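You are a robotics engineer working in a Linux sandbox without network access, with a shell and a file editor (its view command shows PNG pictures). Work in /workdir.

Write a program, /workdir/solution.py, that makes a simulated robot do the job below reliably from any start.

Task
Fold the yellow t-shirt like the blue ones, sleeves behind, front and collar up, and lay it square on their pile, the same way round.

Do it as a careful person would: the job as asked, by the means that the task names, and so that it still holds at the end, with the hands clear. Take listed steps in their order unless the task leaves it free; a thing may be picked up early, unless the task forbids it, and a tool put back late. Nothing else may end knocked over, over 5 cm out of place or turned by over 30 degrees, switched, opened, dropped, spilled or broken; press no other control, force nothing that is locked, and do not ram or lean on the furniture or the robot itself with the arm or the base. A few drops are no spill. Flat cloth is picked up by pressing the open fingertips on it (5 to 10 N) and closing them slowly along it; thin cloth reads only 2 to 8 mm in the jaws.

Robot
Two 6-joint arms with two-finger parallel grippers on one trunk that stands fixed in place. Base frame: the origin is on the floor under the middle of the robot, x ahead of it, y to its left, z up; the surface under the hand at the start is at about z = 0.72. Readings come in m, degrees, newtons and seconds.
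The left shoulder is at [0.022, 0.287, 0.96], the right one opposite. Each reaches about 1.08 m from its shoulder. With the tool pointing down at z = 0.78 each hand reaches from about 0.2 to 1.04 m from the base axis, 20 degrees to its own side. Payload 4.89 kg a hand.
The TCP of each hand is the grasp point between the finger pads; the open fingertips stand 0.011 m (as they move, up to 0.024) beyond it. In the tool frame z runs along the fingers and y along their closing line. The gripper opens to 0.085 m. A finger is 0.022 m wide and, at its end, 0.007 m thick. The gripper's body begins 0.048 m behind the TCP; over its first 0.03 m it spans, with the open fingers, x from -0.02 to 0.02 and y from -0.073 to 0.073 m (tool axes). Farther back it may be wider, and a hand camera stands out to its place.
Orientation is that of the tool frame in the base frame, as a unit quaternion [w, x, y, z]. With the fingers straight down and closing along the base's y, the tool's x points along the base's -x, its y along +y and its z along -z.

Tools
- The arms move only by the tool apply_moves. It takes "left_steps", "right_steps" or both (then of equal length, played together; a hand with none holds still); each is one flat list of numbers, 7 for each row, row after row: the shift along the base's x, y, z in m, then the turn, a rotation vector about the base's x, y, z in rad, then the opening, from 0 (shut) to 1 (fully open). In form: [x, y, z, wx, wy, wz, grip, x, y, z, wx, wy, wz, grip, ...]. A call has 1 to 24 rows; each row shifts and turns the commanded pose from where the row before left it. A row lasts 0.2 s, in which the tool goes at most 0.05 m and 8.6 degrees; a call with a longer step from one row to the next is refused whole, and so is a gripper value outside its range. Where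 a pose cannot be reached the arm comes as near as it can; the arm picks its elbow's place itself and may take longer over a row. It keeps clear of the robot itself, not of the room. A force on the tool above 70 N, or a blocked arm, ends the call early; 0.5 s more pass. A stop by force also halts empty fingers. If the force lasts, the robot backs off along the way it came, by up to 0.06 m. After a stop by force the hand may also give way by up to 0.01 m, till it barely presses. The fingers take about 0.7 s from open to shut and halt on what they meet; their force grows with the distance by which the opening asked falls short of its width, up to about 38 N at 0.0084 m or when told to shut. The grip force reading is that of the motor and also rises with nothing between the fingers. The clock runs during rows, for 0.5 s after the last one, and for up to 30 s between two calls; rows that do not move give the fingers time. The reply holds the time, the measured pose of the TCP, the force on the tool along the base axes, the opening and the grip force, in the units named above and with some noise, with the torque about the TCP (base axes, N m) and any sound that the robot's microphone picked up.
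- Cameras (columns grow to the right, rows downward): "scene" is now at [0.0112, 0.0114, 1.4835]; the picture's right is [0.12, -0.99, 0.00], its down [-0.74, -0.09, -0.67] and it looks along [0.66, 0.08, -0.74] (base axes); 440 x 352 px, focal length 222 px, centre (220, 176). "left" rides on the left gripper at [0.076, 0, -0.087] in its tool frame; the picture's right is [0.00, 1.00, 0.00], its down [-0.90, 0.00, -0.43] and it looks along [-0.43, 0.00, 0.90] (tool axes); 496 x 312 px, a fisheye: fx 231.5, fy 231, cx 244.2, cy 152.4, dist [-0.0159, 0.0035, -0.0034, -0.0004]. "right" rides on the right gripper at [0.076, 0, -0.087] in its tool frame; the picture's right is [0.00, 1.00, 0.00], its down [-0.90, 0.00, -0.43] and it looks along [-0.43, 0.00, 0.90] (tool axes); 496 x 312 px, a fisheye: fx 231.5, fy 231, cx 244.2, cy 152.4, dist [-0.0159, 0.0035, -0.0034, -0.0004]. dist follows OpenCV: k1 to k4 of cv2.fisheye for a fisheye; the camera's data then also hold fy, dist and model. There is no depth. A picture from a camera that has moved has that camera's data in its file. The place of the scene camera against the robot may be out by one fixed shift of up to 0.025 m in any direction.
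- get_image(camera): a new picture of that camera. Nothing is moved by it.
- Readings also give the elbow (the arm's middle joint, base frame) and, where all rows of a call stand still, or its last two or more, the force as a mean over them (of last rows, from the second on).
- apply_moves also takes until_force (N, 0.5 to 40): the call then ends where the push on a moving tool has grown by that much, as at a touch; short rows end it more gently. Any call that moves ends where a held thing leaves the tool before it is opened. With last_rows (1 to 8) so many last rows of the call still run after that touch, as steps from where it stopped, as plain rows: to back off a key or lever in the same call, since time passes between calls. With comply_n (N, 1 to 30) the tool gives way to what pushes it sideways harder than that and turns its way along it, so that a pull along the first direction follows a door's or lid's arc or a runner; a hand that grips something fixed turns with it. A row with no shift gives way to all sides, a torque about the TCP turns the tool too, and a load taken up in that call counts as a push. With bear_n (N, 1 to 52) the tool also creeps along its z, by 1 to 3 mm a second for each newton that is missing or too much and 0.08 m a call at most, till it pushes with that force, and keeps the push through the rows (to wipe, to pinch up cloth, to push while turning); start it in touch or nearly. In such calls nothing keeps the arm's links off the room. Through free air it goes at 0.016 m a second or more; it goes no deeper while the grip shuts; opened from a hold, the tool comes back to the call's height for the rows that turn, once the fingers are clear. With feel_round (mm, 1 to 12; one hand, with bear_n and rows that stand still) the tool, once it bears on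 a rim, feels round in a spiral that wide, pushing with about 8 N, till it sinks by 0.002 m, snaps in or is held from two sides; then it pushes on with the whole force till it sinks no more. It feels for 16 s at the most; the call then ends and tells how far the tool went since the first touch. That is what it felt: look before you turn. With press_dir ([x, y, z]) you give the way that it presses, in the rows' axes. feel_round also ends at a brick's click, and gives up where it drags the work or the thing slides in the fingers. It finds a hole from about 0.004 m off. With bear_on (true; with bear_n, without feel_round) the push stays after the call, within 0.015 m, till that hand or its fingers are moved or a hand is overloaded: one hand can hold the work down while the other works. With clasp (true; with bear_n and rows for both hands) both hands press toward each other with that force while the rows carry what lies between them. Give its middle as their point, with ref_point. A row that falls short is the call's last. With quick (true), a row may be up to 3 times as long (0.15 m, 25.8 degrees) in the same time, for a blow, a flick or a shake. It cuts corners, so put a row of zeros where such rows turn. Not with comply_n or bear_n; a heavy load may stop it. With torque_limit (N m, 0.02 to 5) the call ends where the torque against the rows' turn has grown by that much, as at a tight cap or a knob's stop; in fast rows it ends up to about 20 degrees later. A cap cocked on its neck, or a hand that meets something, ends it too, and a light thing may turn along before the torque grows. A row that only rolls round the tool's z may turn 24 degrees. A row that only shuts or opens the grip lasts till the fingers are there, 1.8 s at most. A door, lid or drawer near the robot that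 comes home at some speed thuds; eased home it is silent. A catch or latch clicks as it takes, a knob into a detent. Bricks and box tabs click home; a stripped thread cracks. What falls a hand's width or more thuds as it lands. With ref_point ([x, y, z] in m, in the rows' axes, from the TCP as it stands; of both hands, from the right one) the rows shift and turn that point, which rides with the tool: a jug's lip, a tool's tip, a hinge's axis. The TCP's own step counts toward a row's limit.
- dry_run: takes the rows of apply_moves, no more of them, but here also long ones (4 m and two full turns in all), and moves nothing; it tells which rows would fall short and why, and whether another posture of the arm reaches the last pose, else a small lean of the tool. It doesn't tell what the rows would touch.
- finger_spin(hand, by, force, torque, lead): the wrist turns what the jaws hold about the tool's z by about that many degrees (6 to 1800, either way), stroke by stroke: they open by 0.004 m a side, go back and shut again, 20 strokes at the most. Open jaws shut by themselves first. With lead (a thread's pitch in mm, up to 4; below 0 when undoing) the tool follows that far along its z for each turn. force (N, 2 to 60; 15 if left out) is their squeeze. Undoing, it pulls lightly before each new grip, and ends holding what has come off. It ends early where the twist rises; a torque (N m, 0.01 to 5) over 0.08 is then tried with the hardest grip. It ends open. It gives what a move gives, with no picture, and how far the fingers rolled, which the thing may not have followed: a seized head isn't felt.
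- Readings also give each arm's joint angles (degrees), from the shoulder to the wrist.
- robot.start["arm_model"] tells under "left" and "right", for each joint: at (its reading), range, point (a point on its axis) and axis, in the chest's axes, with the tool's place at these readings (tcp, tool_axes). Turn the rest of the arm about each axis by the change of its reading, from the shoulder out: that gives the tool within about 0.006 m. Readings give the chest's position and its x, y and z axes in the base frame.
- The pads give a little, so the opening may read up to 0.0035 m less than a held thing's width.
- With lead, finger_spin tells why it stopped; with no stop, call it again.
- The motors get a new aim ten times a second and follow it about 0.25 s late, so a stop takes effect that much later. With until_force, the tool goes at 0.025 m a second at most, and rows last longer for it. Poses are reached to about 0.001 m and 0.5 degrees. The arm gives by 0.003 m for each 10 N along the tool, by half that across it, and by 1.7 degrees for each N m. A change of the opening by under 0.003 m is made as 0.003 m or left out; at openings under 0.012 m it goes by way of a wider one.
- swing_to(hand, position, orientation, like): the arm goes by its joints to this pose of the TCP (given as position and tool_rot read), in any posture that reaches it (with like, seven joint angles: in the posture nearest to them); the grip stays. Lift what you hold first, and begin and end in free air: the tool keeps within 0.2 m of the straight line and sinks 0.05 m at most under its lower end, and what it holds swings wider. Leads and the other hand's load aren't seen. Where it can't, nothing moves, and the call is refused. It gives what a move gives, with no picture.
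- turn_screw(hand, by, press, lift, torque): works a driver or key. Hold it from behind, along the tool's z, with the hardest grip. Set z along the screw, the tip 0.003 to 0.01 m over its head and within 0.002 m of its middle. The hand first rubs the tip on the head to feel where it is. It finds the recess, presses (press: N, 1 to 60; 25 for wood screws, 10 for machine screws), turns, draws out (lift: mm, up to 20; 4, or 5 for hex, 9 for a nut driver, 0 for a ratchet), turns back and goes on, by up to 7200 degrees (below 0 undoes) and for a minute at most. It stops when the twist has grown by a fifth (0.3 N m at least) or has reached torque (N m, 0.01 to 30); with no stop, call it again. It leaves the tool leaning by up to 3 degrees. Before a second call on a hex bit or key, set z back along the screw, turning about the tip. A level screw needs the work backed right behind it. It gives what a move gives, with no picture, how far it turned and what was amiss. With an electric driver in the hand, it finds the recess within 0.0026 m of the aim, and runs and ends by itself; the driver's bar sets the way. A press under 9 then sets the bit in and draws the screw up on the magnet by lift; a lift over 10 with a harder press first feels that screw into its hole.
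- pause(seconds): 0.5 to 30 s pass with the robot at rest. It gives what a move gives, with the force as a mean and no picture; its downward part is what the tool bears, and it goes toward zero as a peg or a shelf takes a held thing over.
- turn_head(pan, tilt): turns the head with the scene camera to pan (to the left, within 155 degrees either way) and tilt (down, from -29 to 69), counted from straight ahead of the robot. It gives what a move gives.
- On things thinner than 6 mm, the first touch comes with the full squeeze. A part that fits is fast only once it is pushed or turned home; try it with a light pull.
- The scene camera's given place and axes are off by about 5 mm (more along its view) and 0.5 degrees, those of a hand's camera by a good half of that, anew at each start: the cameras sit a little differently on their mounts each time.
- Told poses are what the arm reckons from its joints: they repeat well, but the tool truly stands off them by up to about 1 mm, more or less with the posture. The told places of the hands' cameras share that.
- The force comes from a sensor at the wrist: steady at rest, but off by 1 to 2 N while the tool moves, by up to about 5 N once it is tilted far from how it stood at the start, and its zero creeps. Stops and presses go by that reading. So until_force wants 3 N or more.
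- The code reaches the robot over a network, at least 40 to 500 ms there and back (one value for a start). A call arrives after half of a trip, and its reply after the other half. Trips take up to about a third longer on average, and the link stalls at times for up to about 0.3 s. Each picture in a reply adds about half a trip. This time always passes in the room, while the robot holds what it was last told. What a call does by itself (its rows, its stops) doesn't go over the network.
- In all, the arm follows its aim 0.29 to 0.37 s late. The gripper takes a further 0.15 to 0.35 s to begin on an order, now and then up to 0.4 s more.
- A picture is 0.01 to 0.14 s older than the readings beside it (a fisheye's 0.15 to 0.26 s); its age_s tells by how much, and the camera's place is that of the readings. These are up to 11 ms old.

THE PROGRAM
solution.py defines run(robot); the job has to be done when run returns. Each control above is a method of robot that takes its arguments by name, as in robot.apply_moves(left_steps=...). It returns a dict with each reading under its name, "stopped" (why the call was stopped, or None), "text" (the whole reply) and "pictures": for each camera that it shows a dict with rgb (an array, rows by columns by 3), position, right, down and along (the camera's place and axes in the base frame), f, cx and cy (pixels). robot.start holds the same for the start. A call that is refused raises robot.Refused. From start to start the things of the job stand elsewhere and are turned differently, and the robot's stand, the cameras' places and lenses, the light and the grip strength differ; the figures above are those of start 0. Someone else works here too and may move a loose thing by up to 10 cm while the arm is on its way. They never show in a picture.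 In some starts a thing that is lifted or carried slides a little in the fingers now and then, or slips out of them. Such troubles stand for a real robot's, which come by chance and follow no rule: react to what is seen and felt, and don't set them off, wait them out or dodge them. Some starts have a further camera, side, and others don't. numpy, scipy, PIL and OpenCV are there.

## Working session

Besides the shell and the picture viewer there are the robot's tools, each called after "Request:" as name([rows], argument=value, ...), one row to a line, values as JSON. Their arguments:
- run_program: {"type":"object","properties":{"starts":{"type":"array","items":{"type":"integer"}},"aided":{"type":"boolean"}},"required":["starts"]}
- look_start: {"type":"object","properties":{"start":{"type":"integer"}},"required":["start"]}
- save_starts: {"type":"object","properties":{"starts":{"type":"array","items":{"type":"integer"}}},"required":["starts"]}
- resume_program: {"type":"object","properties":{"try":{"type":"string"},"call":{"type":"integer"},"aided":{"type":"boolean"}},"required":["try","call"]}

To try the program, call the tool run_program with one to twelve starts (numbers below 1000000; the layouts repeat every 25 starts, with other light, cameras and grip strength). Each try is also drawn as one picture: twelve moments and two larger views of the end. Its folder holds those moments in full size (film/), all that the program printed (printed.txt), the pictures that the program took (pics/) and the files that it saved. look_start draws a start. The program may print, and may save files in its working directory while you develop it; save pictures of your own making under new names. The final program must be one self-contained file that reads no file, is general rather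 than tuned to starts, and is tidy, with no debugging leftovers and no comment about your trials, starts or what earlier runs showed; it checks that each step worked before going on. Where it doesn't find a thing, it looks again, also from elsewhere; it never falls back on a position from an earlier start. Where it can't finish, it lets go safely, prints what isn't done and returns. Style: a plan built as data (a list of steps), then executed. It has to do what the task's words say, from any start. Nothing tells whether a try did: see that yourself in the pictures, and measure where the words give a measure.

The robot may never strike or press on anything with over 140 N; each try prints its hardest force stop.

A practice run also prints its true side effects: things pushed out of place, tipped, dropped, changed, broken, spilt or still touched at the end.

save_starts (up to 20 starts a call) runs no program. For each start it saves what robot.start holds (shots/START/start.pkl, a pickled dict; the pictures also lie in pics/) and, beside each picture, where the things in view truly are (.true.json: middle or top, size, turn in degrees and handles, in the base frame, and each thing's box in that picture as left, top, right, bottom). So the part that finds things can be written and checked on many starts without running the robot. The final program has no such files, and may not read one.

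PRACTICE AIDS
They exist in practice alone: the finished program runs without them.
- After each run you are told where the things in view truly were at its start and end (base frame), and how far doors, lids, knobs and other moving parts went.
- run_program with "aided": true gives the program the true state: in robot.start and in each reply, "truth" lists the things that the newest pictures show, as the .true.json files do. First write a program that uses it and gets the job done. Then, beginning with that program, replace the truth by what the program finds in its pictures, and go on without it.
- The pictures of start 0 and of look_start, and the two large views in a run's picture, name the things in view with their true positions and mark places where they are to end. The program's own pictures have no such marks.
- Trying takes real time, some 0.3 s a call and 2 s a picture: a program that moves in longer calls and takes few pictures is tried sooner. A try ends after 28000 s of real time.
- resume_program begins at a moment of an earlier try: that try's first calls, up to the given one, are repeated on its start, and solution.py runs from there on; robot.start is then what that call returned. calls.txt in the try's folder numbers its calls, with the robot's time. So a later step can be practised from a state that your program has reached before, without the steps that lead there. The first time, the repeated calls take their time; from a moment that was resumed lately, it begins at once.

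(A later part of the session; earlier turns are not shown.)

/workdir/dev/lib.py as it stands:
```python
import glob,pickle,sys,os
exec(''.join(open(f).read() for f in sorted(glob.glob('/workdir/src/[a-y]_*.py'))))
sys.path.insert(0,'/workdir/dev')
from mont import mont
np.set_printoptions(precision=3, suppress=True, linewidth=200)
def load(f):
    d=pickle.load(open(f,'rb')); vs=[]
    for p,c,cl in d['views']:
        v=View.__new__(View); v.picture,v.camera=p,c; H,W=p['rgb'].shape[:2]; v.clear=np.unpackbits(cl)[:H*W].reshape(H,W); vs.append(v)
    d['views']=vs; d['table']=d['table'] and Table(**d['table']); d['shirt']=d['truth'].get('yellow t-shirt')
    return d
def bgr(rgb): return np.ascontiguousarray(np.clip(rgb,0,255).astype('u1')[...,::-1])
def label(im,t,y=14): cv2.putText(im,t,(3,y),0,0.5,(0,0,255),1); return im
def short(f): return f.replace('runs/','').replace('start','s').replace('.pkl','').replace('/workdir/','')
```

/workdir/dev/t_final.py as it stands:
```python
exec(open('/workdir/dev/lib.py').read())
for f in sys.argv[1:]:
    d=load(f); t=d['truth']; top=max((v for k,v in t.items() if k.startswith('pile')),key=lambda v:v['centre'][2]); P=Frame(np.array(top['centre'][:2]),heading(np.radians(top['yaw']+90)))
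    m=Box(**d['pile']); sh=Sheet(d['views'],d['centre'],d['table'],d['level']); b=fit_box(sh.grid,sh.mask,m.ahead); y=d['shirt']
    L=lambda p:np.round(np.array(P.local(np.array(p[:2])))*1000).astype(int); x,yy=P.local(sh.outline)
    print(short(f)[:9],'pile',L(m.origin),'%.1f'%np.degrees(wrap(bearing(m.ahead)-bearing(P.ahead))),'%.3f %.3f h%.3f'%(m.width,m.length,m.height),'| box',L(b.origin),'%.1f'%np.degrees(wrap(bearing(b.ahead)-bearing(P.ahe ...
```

```bash
cd /workdir && python3 dev/t_final.py runs/041_*/v*check_stack.pkl runs/042_*/v*check_stack.pkl 2>&1 | tail -40; cat dev/hooks.py; ls runs/043_start57
```

```text
041_s38/v pile [ 3 -2] -0.8 0.190 0.228 h0.039 | box [0 1] 0.8 0.189 0.233 ext x [-95.  96.] y [-123.  120.] | true mid [ 2 12] neck [   3 -114] hem (np.int64(41), np.int64(-81), 4) (np.int64(-30), np.int64(-67), 3) top 38
041_s41/v pile [ 7 -1] -0.2 0.186 0.228 h0.033 | box [ 4 -2] -0.9 0.181 0.223 ext x [-94.  97.] y [-121.  112.] | true mid [2 8] neck [ -13 -113] hem (np.int64(20), np.int64(-85), 10) (np.int64(-14), np.int64(-81), 6) top 35
041_s44/v pile [ 3 -4] -0.4 0.188 0.230 h0.036 | box [ 5 -8] -0.1 0.201 0.228 ext x [-99. 108.] y [-131.  107.] | true mid [4 5] neck [  -9 -121] hem (np.int64(53), np.int64(-65), 6) (np.int64(-30), np.int64(-80), 12) top 37
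041_s45/v pile [ 2 -1] -0.3 0.187 0.228 h0.033 | box [ 9 -2] 2.9 0.189 0.221 ext x [-92. 109.] y [-125.  109.] | true mid [7 9] neck [   8 -108] hem (np.int64(56), np.int64(-102), 4) (np.int64(-31), np.int64(-77), 9) top 33
041_s46/v pile [-2  0] -0.3 0.188 0.230 h0.030 | box [-6 -7] -2.4 0.200 0.223 ext x [-112.   98.] y [-127.  111.] | true mid [1 0] neck [  -2 -117] hem (np.int64(50), np.int64(-104), 3) (np.int64(-45), np.int64(-78), 8) top 34
041_s49/v pile [2 0] -0.4 0.190 0.230 h0.036 | box [5 4] 0.7 0.193 0.225 ext x [-93. 108.] y [-117.  118.] | true mid [ 4 13] neck [ -14 -108] hem (np.int64(65), np.int64(-92), 6) (np.int64(-17), np.int64(-80), 6) top 34
041_s50/v pile [ 4 -7] -0.9 0.187 0.228 h0.033 | box [  6 -11] -2.0 0.198 0.233 ext x [-100.  114.] y [-136.  109.] | true mid [6 4] neck [  -8 -122] hem (np.int64(64), np.int64(-84), 4) (np.int64(-32), np.int64(-62), 6) top 42
041_s61/v pile [ 2 -4] 0.9 0.188 0.231 h0.036 | box [ -1 -11] 0.8 0.198 0.211 ext x [-102.   98.] y [-136.   97.] | true mid [-3  2] neck [  -4 -104] hem (np.int64(81), np.int64(-123), 13) (np.int64(-35), np.int64(-96), 10) top 39
042_s66/v pile [1 1] -0.5 0.188 0.230 h0.033 | box [5 2] -3.5 0.191 0.236 ext x [-93. 105.] y [-124.  128.] | true mid [ 9 13] neck [   1 -114] hem (np.int64(46), np.int64(-81), 5) (np.int64(-59), np.int64(-39), 3) top 33
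042_s71/v pile [-1  0] -0.0 0.188 0.230 h0.030 | box [-4 -2] -0.7 0.191 0.215 ext x [-104.  100.] y [-118.  107.] | true mid [-4  4] neck [ -12 -106] hem (np.int64(37), np.int64(-96), 6) (np.int64(-54), np.int64(-93), 12) top 34
042_s82/v pile [  7 -10] 1.0 0.192 0.229 h0.036 | box [ 2 -7] -2.3 0.190 0.218 ext x [-96.  97.] y [-121.  105.] | true mid [8 7] neck [  -2 -109] hem (np.int64(65), np.int64(-80), 14) (np.int64(-72), np.int64(-43), 14) top 34
042_s84/v pile [-2 -1] -0.3 0.190 0.230 h0.033 | box [-4  3] -4.0 0.198 0.244 ext x [-110.   94.] y [-126.  130.] | true mid [ 0 19] neck [   2 -118] hem (np.int64(50), np.int64(-68), 1) (np.int64(-64), np.int64(-43), 4) top 35
042_s86/v pile [3 4] 0.1 0.188 0.231 h0.039 | box [1 8] 1.1 0.192 0.218 ext x [-97. 100.] y [-115.  118.] | true mid [ 6 16] neck [   5 -103] hem (np.int64(51), np.int64(-85), 5) (np.int64(-53), np.int64(-71), 6) top 35

# ======== development hooks
import pickle, time, traceback, builtins
np.set_printoptions(precision=3, suppress=True, linewidth=200)
def log(*a):
    with open('log.txt','a') as f: builtins.print(*a,file=f)
def print(*a): log('PRINT',*a); builtins.print(*a)
class Spy:
    def __init__(s,robot):
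        s._r=robot; s.start=robot.start; s.Refused=robot.Refused; s.truth={}; s.n=0; s.t=robot.start.get('t',0); s.keep(robot.start); s.t0=time.time()
    def keep(s,rep):
        for t in rep.get('truth') or []:
            s.truth[t['name'] if 'size' not in t else 'pile%.2f'%t['centre'][2]]=t
    def __getattr__(s,name):
        f=getattr(s._r,name)
        def call(**kw):
            if s.t-s.start.get('t',0)>globals().get('LIMIT',1e9): raise TimeoutError
            try: rep=f(**kw)
            except s.Refused as e: log('REFUSED',str(e)[:300]); raise
            s.n+=1; s.keep(rep); s.t=rep.get('t',s.t)
            who='/'.join(x.name for x in traceback.extract_stack()[-9:-1] if x.name not in('play','move','run','call','<module>','press','wrapped'))[-44:]
            if name=='get_image': log(' ',s.n,'pic',kw['camera'])
            else: log(' ',s.n,f"{s.t:.1f}",who,*[f"{h[0]}{np.array(rep[h+'_position'])} F{np.array(rep[h+'_force'])} o{rep[h+'_opening']*1000:.1f}" for h in HANDS if h+'_steps' in kw],(rep.get('stopped') or '')[:90],*[l[:170] for l in rep['text'].split('\n') if l and not l.startswith(('t:','left_','right_','chest','head','stopped')) and 'joints allow' not in l])
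            return rep
        return call
    def shirt(s): return s.truth.get('yellow t-shirt')
SAVED=[0]; SPY=[None]
def save(cell,tag,views,**extra):
    SAVED[0]+=1; r=cell.robot
    log('SAVE',SAVED[0],tag,'call',r.n,{k:(np.round(v,3).tolist()) for k,v in (r.shirt() or {}).items() if k in('own_corners','lies_open','neck','top_z')})
    pickle.dump(dict(tag=tag,views=[(v.picture,v.camera,np.packbits(v.clear)) for v in views],truth=dict(r.truth),table=cell.table and vars(cell.table),pile=cell.pile and vars(cell.pile),reading={k:v for k,v in cell.arms.reading.items() if k not in('pictures','text')},n=r.n,state=dict(shirt=cell.shirt and {k:np.asarray(x).tolist() for k,x in vars(cell.shirt).items()},packet=cell.packet and {k:np.asarray(x).tolist() for k,x in vars(cell.packet).items()},hand=cell.hand,aim=cell.aim and vars(cell.aim)),**extra),open(f'v{SAVED[0]:02d}_{tag}.pkl','wb'))
def show(v):
    if isinstance(v,np.ndarray): return np.array2string(v) if v.size<9 else '..'
    if isinstance(v,(float,np.floating)): return f'{v:.3f}'
    if isinstance(v,Match): return f'M({show(v.origin)},{np.degrees(bearing(v.ahead)):.0f},s{v.score:.2f} '+' '.join(f'{(k if isinstance(k,str) else k[0])[:3]}{x:.2f}' for k,x in v.strokes.items())+')'
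    if isinstance(v,Box): return f'B({show(v.origin)},{np.degrees(bearing(v.ahead)):.1f},{v.width:.3f}x{v.length:.3f},h{v.height:.3f})'
    if isinstance(v,Frame): return f'F({show(v.origin)},{np.degrees(bearing(v.ahead)):.1f})'
    if isinstance(v,(Lay,Grip,Table,Throw)): return type(v).__name__+'('+' '.join(f'{k}={show(x)}' for k,x in vars(v).items())+')'
    if isinstance(v,dict): return '{'+' '.join(f'{k}:{show(x)}' for k,x in v.items())+'}'
    if isinstance(v,(list,tuple)): return '['+' '.join(map(show,v))+']'
    return str(v) if isinstance(v,(str,int,bool,np.bool_,type(None))) else '_'
def watch(owner,name,args=True,result=True):
    f=owner[name] if isinstance(owner,dict) else getattr(owner,name)
    def wrapped(*a,**k):
        if args: log(f'> [{SPY[0].n} {SPY[0].t:.0f}s]',name,*[x for x in map(show,a) if x!='_'],show(k) if k else '')
        out=f(*a,**k)
        if result: log('<',name,show(out))
        return out
    if isinstance(owner,dict): owner[name]=wrapped
    else: setattr(owner,name,wrapped)
    return wrapped
_sheet=Sheet.__init__
def _init(self,views,centre,table,height=0.004):
    self.views,self.level=list(views),height; _sheet(self,views,centre,table,height)
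Sheet.__init__=_init
_see=Cell.see
def wrapped(self,*a,**k):
    out=_see(self,*a,**k); st=[x.name for x in traceback.extract_stack()[:-1] if x.name not in('wrapped','see_packet','see_in_place','lay_out')]
    save(self,st[-1],out.views,centre=out.grid.centre,level=out.level); log('  area %.3f hidden %d'%(out.area,len(out.hidden))); return out
Cell.see=wrapped
_packet=Job.see_packet
def wrapped(self,*a,**k): _packet(self,*a,**k); log('  PACKET',show(self.packet))
Job.see_packet=wrapped
_mp=measure_pile
def measure_pile(view,centre,height,table):
    out=_mp(view,centre,height,table); log('PILE',show(out),[(k,np.round(t['centre'],3).tolist(),round(t['yaw']+90,1)) for k,t in SPY[0].truth.items() if k.startswith('pile')]); return out
_ph=pile_height
def pile_height(views,centre):
    SAVED[0]+=0; pickle.dump(dict(views=[(v.picture,v.camera,np.packbits(v.clear)) for v in views],truth=dict(SPY[0].truth),table=None,centre=centre),open(f'pile{SPY[0].n}.pkl','wb')); return _ph(views,centre)
def _setback(self,*a):
    Exception.__init__(self,*a); log('SETBACK',a,[f'{x.name}:{x.lineno}' for x in traceback.extract_stack()[-6:-1]])
Setback.__init__=_setback
for _n in WATCHED if 'WATCHED' in globals() else 'lay_by_end lay_by_far_tips trail pinch draw_off_pile fold_over slide hoist'.split(): watch(Job,_n,result=False)
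_cs=Aim.correct
def wrapped(*a): _cs(*a); log('AIM',a[0])
Aim.correct=wrapped
_tw=Job.tow
def wrapped(self,hand,aim,*a): log('TOW',aim); _tw(self,hand,aim,*a)
Job.tow=wrapped
watch(globals(),'plan_room',args=False); watch(Job,'push_pile',result=False)
watch(globals(),'plan_retreat',args=False)
for _n in ['pull_taut']: watch(Job,_n,args=False)
for _n in 'flat_shirt shoulders_free faults find_table plan_approach'.split(): watch(globals(),_n,args=False)
watch(Tracer,'find',args=False)
for _s in PLAN: _s.action_name=_s.action.__name__; _s.action=watch({_s.action.__name__:_s.action},_s.action.__name__,result=False)
_run=run
def run(robot):
    SPY[0]=spy=Spy(robot)
    try: (globals().get('experiment') or _run)(spy)
    except TimeoutError: print('time limit')
    except Exception: log(traceback.format_exc()); builtins.print(traceback.format_exc()[-900:])
    log('END',spy.n,spy.t); builtins.print('t',round(spy.t),'calls',spy.n)
calls.txt
film
film.png
log.txt
pics
pile7.pkl
printed.txt
solution.py
v01_lay_by_far_tips.pkl
v02_lay_by_far_tips.pkl
v03_lay_by_far_tips.pkl
v04_lay_by_end.pkl
v05_lay_by_end.pkl
v06_fold_side.pkl
v07_fold_side.pkl
v08_fold_side.pkl
v09_fold_hem.pkl
v10_turn_over.pkl
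v11_line_up.pkl
v12_check_stack.pkl
v13_recover.pkl
v14_draw_off_pile.pkl
v15_draw_off_pile.pkl
v16_line_up.pkl
v17_check_stack.pkl
v18_recover.pkl
v19_draw_off_pile.pkl
v20_draw_off_pile.pkl
v21_line_up.pkl
v22_check_stack.pkl
v23_recover.pkl
v24_draw_off_pile.pkl
v25_draw_off_pile.pkl
v26_line_up.pkl
v27_check_stack.pkl
v28_recover.pkl
v29_draw_off_pile.pkl
v30_draw_off_pile.pkl
v31_line_up.pkl
```

```bash
cd /workdir && for s in 53 57 59 66 78 84 85 87 91; do echo "== $s"; grep -E "TOW|AIM|PACKET|PILE|SETBACK|slide" runs/043_start$s/log.txt | grep -v "^ *[0-9]" | cut -c1-190 | tail -n +2 | head -22; done
```

```text
== 53
  PACKET B([0.667 0.   ],-178.0,0.175x0.205,h0.000)
  PACKET B([0.682 0.017],3.0,0.182x0.222,h0.000)
PILE B([ 0.871 -0.35 ],29.9,0.191x0.231,h0.033) [('pile0.75', [0.873, -0.352, 0.751], 31.0), ('pile0.73', [0.868, -0.353, 0.73], 28.0)]
> [74 182s] slide right [0.623 0.028] [[[ 0.791 -0.05 ] 0.557] [[ 0.933 -0.078] 0.557]] 
  PACKET B([ 0.981 -0.06 ],35.2,0.184x0.218,h0.000)
TOW Aim(side=-1, inset=0.04, slew=0.06, along=0.015, aside=0.008)
  PACKET B([ 0.883 -0.359],25.2,0.192x0.228,h0.000)
AIM Aim(side=-1, inset=0.04, slew=np.float64(0.019122816763622985), along=np.float64(0.01550737681802902), aside=np.float64(0.003911629333984932))
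SETBACK ('the shirt does not lie square on the pile',) ['<module>:74', 'run:2014', 'run:1916', 'wrapped:1971', 'check_stack:1865']
  PACKET B([ 0.883 -0.36 ],25.6,0.191x0.228,h0.000)
TOW Aim(side=-1, inset=0.04, slew=np.float64(0.019122816763622985), along=np.float64(0.01550737681802902), aside=np.float64(0.003911629333984932))
  PACKET B([ 0.684 -0.611],22.9,0.194x0.222,h0.000)
PILE B([ 0.871 -0.35 ],29.7,0.190x0.230,h0.033) [('pile0.75', [0.873, -0.352, 0.751], 31.0), ('pile0.73', [0.868, -0.353, 0.73], 28.0)]
SETBACK ('the shirt is not folded neatly: something sticks out',) ['run:2014', 'run:1916', 'wrapped:1971', 'line_up:1812', 'check_neat:1796']
PILE B([ 0.871 -0.35 ],30.0,0.190x0.230,h0.033) [('pile0.75', [0.873, -0.352, 0.751], 31.0), ('pile0.73', [0.868, -0.353, 0.73], 28.0)]
  PACKET B([0.665 0.012],-176.0,0.183x0.214,h0.000)
== 57
  PACKET B([0.74  0.292],-20.8,0.173x0.215,h0.000)
  PACKET B([0.639 0.286],167.9,0.172x0.232,h0.000)
PILE B([0.904 0.138],60.5,0.205x0.228,h0.036) [('pile0.75', [0.917, 0.131, 0.751], 60.0), ('pile0.73', [0.898, 0.142, 0.73], 58.0)]
> [90 203s] slide left [0.639 0.284] [[[0.802 0.451] -1.875] [[0.96 0.44] -1.875]] 
  PACKET B([0.958 0.441],56.3,0.174x0.226,h0.000)
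TOW Aim(side=-1, inset=0.04, slew=0.06, along=0.015, aside=0.008)
  PACKET B([0.918 0.128],52.4,0.186x0.219,h0.000)
SETBACK ('the shirt is not folded neatly: its collar does not show in the middle',) ['run:2014', 'run:1916', 'wrapped:1971', 'check_stack:1859', 'check_neat:1796']
  PACKET B([0.918 0.128],52.2,0.185x0.219,h0.000)
TOW Aim(side=1, inset=0.0, slew=0.14, along=0.011, aside=0.008)
  PACKET B([0.613 0.16 ],26.1,0.185x0.221,h0.000)
PILE B([0.903 0.136],59.0,0.206x0.225,h0.036) [('pile0.75', [0.916, 0.127, 0.751], 59.0), ('pile0.73', [0.898, 0.142, 0.73], 58.0)]
PILE B([0.903 0.135],59.2,0.206x0.225,h0.036) [('pile0.75', [0.916, 0.127, 0.751], 59.0), ('pile0.73', [0.898, 0.142, 0.73], 58.0)]
> [116 254s] slide left [0.613 0.16 ] [[[0.778 0.445] 0.578] [[0.951 0.433] 0.578]] 
  PACKET B([0.95  0.432],57.6,0.185x0.222,h0.000)
TOW Aim(side=-1, inset=0.04, slew=0.06, along=0.015, aside=0.008)
  PACKET B([0.914 0.129],50.1,0.187x0.224,h0.000)
SETBACK ('the shirt is not folded neatly: something sticks out',) ['run:2014', 'run:1916', 'wrapped:1971', 'check_stack:1859', 'check_neat:1796']
  PACKET B([0.914 0.129],49.6,0.187x0.223,h0.000)
TOW Aim(side=1, inset=0.0, slew=0.14, along=0.011, aside=0.008)
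  PACKET B([0.602 0.156],30.7,0.192x0.218,h0.000)
PILE B([0.903 0.135],59.5,0.206x0.225,h0.036) [('pile0.75', [0.916, 0.127, 0.751], 59.0), ('pile0.73', [0.898, 0.142, 0.73], 58.0)]
== 59
  PACKET B([ 0.614 -0.333],-158.2,0.168x0.218,h0.000)
  PACKET B([ 0.632 -0.249],26.4,0.182x0.232,h0.000)
PILE B([ 0.15  -0.873],-59.7,0.189x0.229,h0.036) [('pile0.75', [0.148, -0.877, 0.751], -59.0), ('pile0.73', [0.147, -0.875, 0.73], -61.0)]
> [144 363s] slide right [ 0.632 -0.249] [[[ 0.497 -0.744] -1.502] [[ 0.388 -1.071] -1.502]] 
  PACKET B([ 0.388 -1.07 ],-59.6,0.185x0.234,h0.000)
TOW Aim(side=-1, inset=0.04, slew=0.06, along=0.015, aside=0.008)
  PACKET B([ 0.143 -0.876],-62.6,0.191x0.236,h0.000)
== 66
  PACKET B([ 0.86  -0.205],35.3,0.179x0.212,h0.000)
  PACKET B([ 0.784 -0.175],-146.7,0.189x0.235,h0.000)
PILE B([ 0.144 -0.837],-75.1,0.189x0.229,h0.033) [('pile0.75', [0.142, -0.838, 0.751], -75.0), ('pile0.73', [0.147, -0.831, 0.73], -77.0)]
> [99 227s] slide right [ 0.784 -0.175] [[[ 0.649 -0.46 ] 1.251] [[ 0.33  -1.092] 1.251]] 
  PACKET B([ 0.328 -1.09 ],-76.3,0.192x0.236,h0.000)
TOW Aim(side=-1, inset=0.04, slew=0.06, along=0.015, aside=0.008)
  PACKET B([ 0.137 -0.838],-78.2,0.211x0.235,h0.000)
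AIM Aim(side=-1, inset=0.04, slew=np.float64(0.032580250695159074), along=np.float64(0.012336734888324985), aside=np.float64(0.006509125716030835))
SETBACK ('the shirt does not lie square on the pile',) ['<module>:74', 'run:2014', 'run:1916', 'wrapped:1971', 'check_stack:1865']
  PACKET B([ 0.137 -0.838],-78.0,0.210x0.235,h0.000)
TOW Aim(side=1, inset=0.0, slew=0.14, along=0.011, aside=0.008)
  PACKET B([ 0.35  -0.678],-109.5,0.226x0.227,h0.000)
SETBACK ('the shirt is not folded neatly: its size is off',) ['run:2014', 'run:1916', 'wrapped:1971', 'line_up:1812', 'check_neat:1796']
== 78
  PACKET B([0.666 0.013],-176.1,0.186x0.213,h0.000)
  PACKET B([0.69  0.022],6.4,0.196x0.223,h0.000)
PILE B([ 0.872 -0.35 ],29.7,0.189x0.230,h0.039) [('pile0.75', [0.873, -0.352, 0.751], 31.0), ('pile0.73', [0.868, -0.353, 0.73], 28.0)]
> [121 277s] slide right [0.63  0.028] [[[ 0.77  -0.046] 0.494] [[ 0.923 -0.068] 0.494]] 
  PACKET B([ 0.976 -0.05 ],36.3,0.198x0.220,h0.000)
TOW Aim(side=-1, inset=0.04, slew=0.06, along=0.015, aside=0.008)
  PACKET B([ 0.881 -0.357],24.2,0.204x0.231,h0.000)
AIM Aim(side=-1, inset=0.04, slew=np.float64(0.011877444232645862), along=np.float64(0.014131511428126709), aside=np.float64(0.006505040605692199))
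SETBACK ('the shirt does not lie square on the pile',) ['<module>:74', 'run:2014', 'run:1916', 'wrapped:1971', 'check_stack:1865']
  PACKET B([ 0.881 -0.357],23.9,0.204x0.231,h0.000)
TOW Aim(side=-1, inset=0.04, slew=np.float64(0.011877444232645862), along=np.float64(0.014131511428126709), aside=np.float64(0.006505040605692199))
  PACKET B([ 0.701 -0.622],26.0,0.205x0.227,h0.000)
PILE B([ 0.871 -0.349],29.2,0.189x0.230,h0.039) [('pile0.75', [0.873, -0.352, 0.751], 31.0), ('pile0.73', [0.868, -0.353, 0.73], 28.0)]
PILE B([ 0.871 -0.349],29.5,0.189x0.229,h0.039) [('pile0.75', [0.873, -0.352, 0.751], 31.0), ('pile0.73', [0.868, -0.353, 0.73], 28.0)]
> [147 325s] slide right [ 0.641 -0.616] [[[ 0.716 -0.634] 0.060] [[ 1.051 -0.462] 0.060]] 
  PACKET B([ 1.093 -0.485],15.3,0.209x0.223,h0.000)
> [152 335s] slide right [ 1.036 -0.468] [[[ 0.748 -0.647] 0.248] [[ 1.051 -0.462] 0.248]] 
  PACKET B([ 1.099 -0.478],18.6,0.210x0.225,h0.000)
> [158 349s] slide right [ 1.041 -0.464] [[[ 0.754 -0.67 ] 0.191] [[ 1.051 -0.462] 0.191]] 
  PACKET B([ 1.096 -0.485],15.4,0.210x0.225,h0.000)
SETBACK ('the folded shirt would not slide into line',) ['<module>:74', 'run:2014', 'run:1916', 'wrapped:1971', 'line_up:1825']
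PRINT Could not line it up beside the pile: the folded shirt would not slide into line.
== 84
  PACKET B([ 0.621 -0.321],-161.6,0.182x0.213,h0.000)
  PACKET B([ 0.608 -0.289],22.9,0.187x0.223,h0.000)
PILE B([ 0.146 -0.879],-59.2,0.189x0.229,h0.033) [('pile0.75', [0.148, -0.877, 0.751], -59.0), ('pile0.73', [0.147, -0.875, 0.73], -61.0)]
> [118 278s] slide right [ 0.608 -0.289] [[[ 0.503 -0.754] -1.432] [[ 0.387 -1.064] -1.432]] 
  PACKET B([ 0.392 -1.059],-58.3,0.188x0.225,h0.000)
TOW Aim(side=-1, inset=0.04, slew=0.06, along=0.015, aside=0.008)
  PACKET B([ 0.141 -0.885],-62.6,0.193x0.231,h0.000)
== 85
  PACKET B([0.781 0.342],-19.5,0.170x0.210,h0.000)
  PACKET B([0.645 0.307],163.3,0.181x0.233,h0.000)
PILE B([0.882 0.103],39.9,0.201x0.234,h0.033) [('pile0.75', [0.885, 0.102, 0.751], 40.0), ('pile0.73', [0.879, 0.105, 0.73], 38.0)]
> [96 249s] slide left [0.662 0.273] [[[0.862 0.443] -2.067] [[0.96  0.395] -2.067]] 
  PACKET B([1.    0.396],46.2,0.183x0.228,h0.000)
TOW Aim(side=-1, inset=0.04, slew=0.06, along=0.015, aside=0.008)
  PACKET B([0.889 0.097],35.8,0.193x0.230,h0.000)
== 87
PILE B([0.878 0.056],28.2,0.190x0.232,h0.039) [('pile0.75', [0.883, 0.053, 0.751], 29.0), ('pile0.73', [0.88, 0.052, 0.73], 25.0)]
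  PACKET B([0.795 0.314],-18.2,0.169x0.216,h0.000)
  PACKET B([0.664 0.283],164.0,0.176x0.238,h0.000)
PILE B([0.88  0.053],26.3,0.194x0.233,h0.039) [('pile0.75', [0.887, 0.049, 0.751], 26.0), ('pile0.73', [0.88, 0.052, 0.73], 25.0)]
> [93 198s] slide left [0.7   0.236] [[[0.859 0.363] -2.315] [[0.96  0.344] -2.315]] 
  PACKET B([1.01 0.36],37.9,0.189x0.233,h0.000)
TOW Aim(side=-1, inset=0.04, slew=0.06, along=0.015, aside=0.008)
  PACKET B([0.887 0.055],14.6,0.175x0.216,h0.000)
SETBACK ('the shirt is not folded neatly: something sticks out, it is not square',) ['run:2014', 'run:1916', 'wrapped:1971', 'check_stack:1859', 'check_neat:1796']
  PACKET B([0.885 0.059],13.7,0.170x0.220,h0.000)
TOW Aim(side=1, inset=0.0, slew=0.14, along=0.011, aside=0.008)
  PACKET B([0.626 0.221],26.6,0.178x0.217,h0.000)
PILE B([0.879 0.052],25.8,0.195x0.232,h0.039) [('pile0.75', [0.886, 0.047, 0.751], 26.0), ('pile0.73', [0.88, 0.052, 0.73], 25.0)]
SETBACK ('the shirt is not folded neatly: something sticks out, it is not square',) ['run:2014', 'run:1916', 'wrapped:1971', 'line_up:1812', 'check_neat:1796']
PILE B([0.879 0.053],26.2,0.195x0.231,h0.039) [('pile0.75', [0.886, 0.047, 0.751], 26.0), ('pile0.73', [0.88, 0.052, 0.73], 25.0)]
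== 91
  PACKET B([ 0.849 -0.203],37.0,0.164x0.209,h0.000)
  PACKET B([ 0.806 -0.145],-147.7,0.171x0.233,h0.000)
PILE B([ 0.146 -0.841],-75.2,0.187x0.228,h0.039) [('pile0.75', [0.142, -0.838, 0.751], -75.0), ('pile0.73', [0.147, -0.831, 0.73], -77.0)]
> [80 192s] slide right [ 0.806 -0.145] [[[ 0.671 -0.43 ] 1.265] [[ 0.31  -1.101] 1.265]] 
  PACKET B([ 0.318 -1.106],-77.3,0.171x0.240,h0.000)
TOW Aim(side=-1, inset=0.04, slew=0.06, along=0.015, aside=0.008)
  PACKET B([ 0.132 -0.842],-80.0,0.173x0.239,h0.000)
AIM Aim(side=-1, inset=0.04, slew=np.float64(0.018148071793867737), along=np.float64(0.010550318953089347), aside=np.float64(0.003654062165425705))
SETBACK ('the shirt does not lie square on the pile',) ['<module>:74', 'run:2014', 'run:1916', 'wrapped:1971', 'check_stack:1865']
  PACKET B([ 0.132 -0.84 ],-78.1,0.172x0.237,h0.000)
TOW Aim(side=1, inset=0.0, slew=0.14, along=0.011, aside=0.008)
  PACKET B([ 0.359 -0.664],-120.7,0.189x0.233,h0.000)
PILE B([ 0.146 -0.841],-75.4,0.188x0.227,h0.039) [('pile0.75', [0.142, -0.838, 0.751], -75.0), ('pile0.73', [0.147, -0.831, 0.73], -77.0)]
PILE B([ 0.146 -0.841],-75.3,0.188x0.228,h0.039) [('pile0.75', [0.142, -0.838, 0.751], -75.0), ('pile0.73', [0.147, -0.831, 0.73], -77.0)]
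> [107 254s] slide right [ 0.359 -0.664] [[[ 0.494 -0.889] 0.792] [[ 0.344 -1.088] 0.792]] 
  PACKET B([ 0.344 -1.093],-76.8,0.189x0.235,h0.000)
TOW Aim(side=-1, inset=0.04, slew=np.float64(0.018148071793867737), along=np.float64(0.010550318953089347), aside=np.float64(0.003654062165425705))
  PACKET B([ 0.148 -0.839],-76.2,0.185x0.229,h0.000)
```

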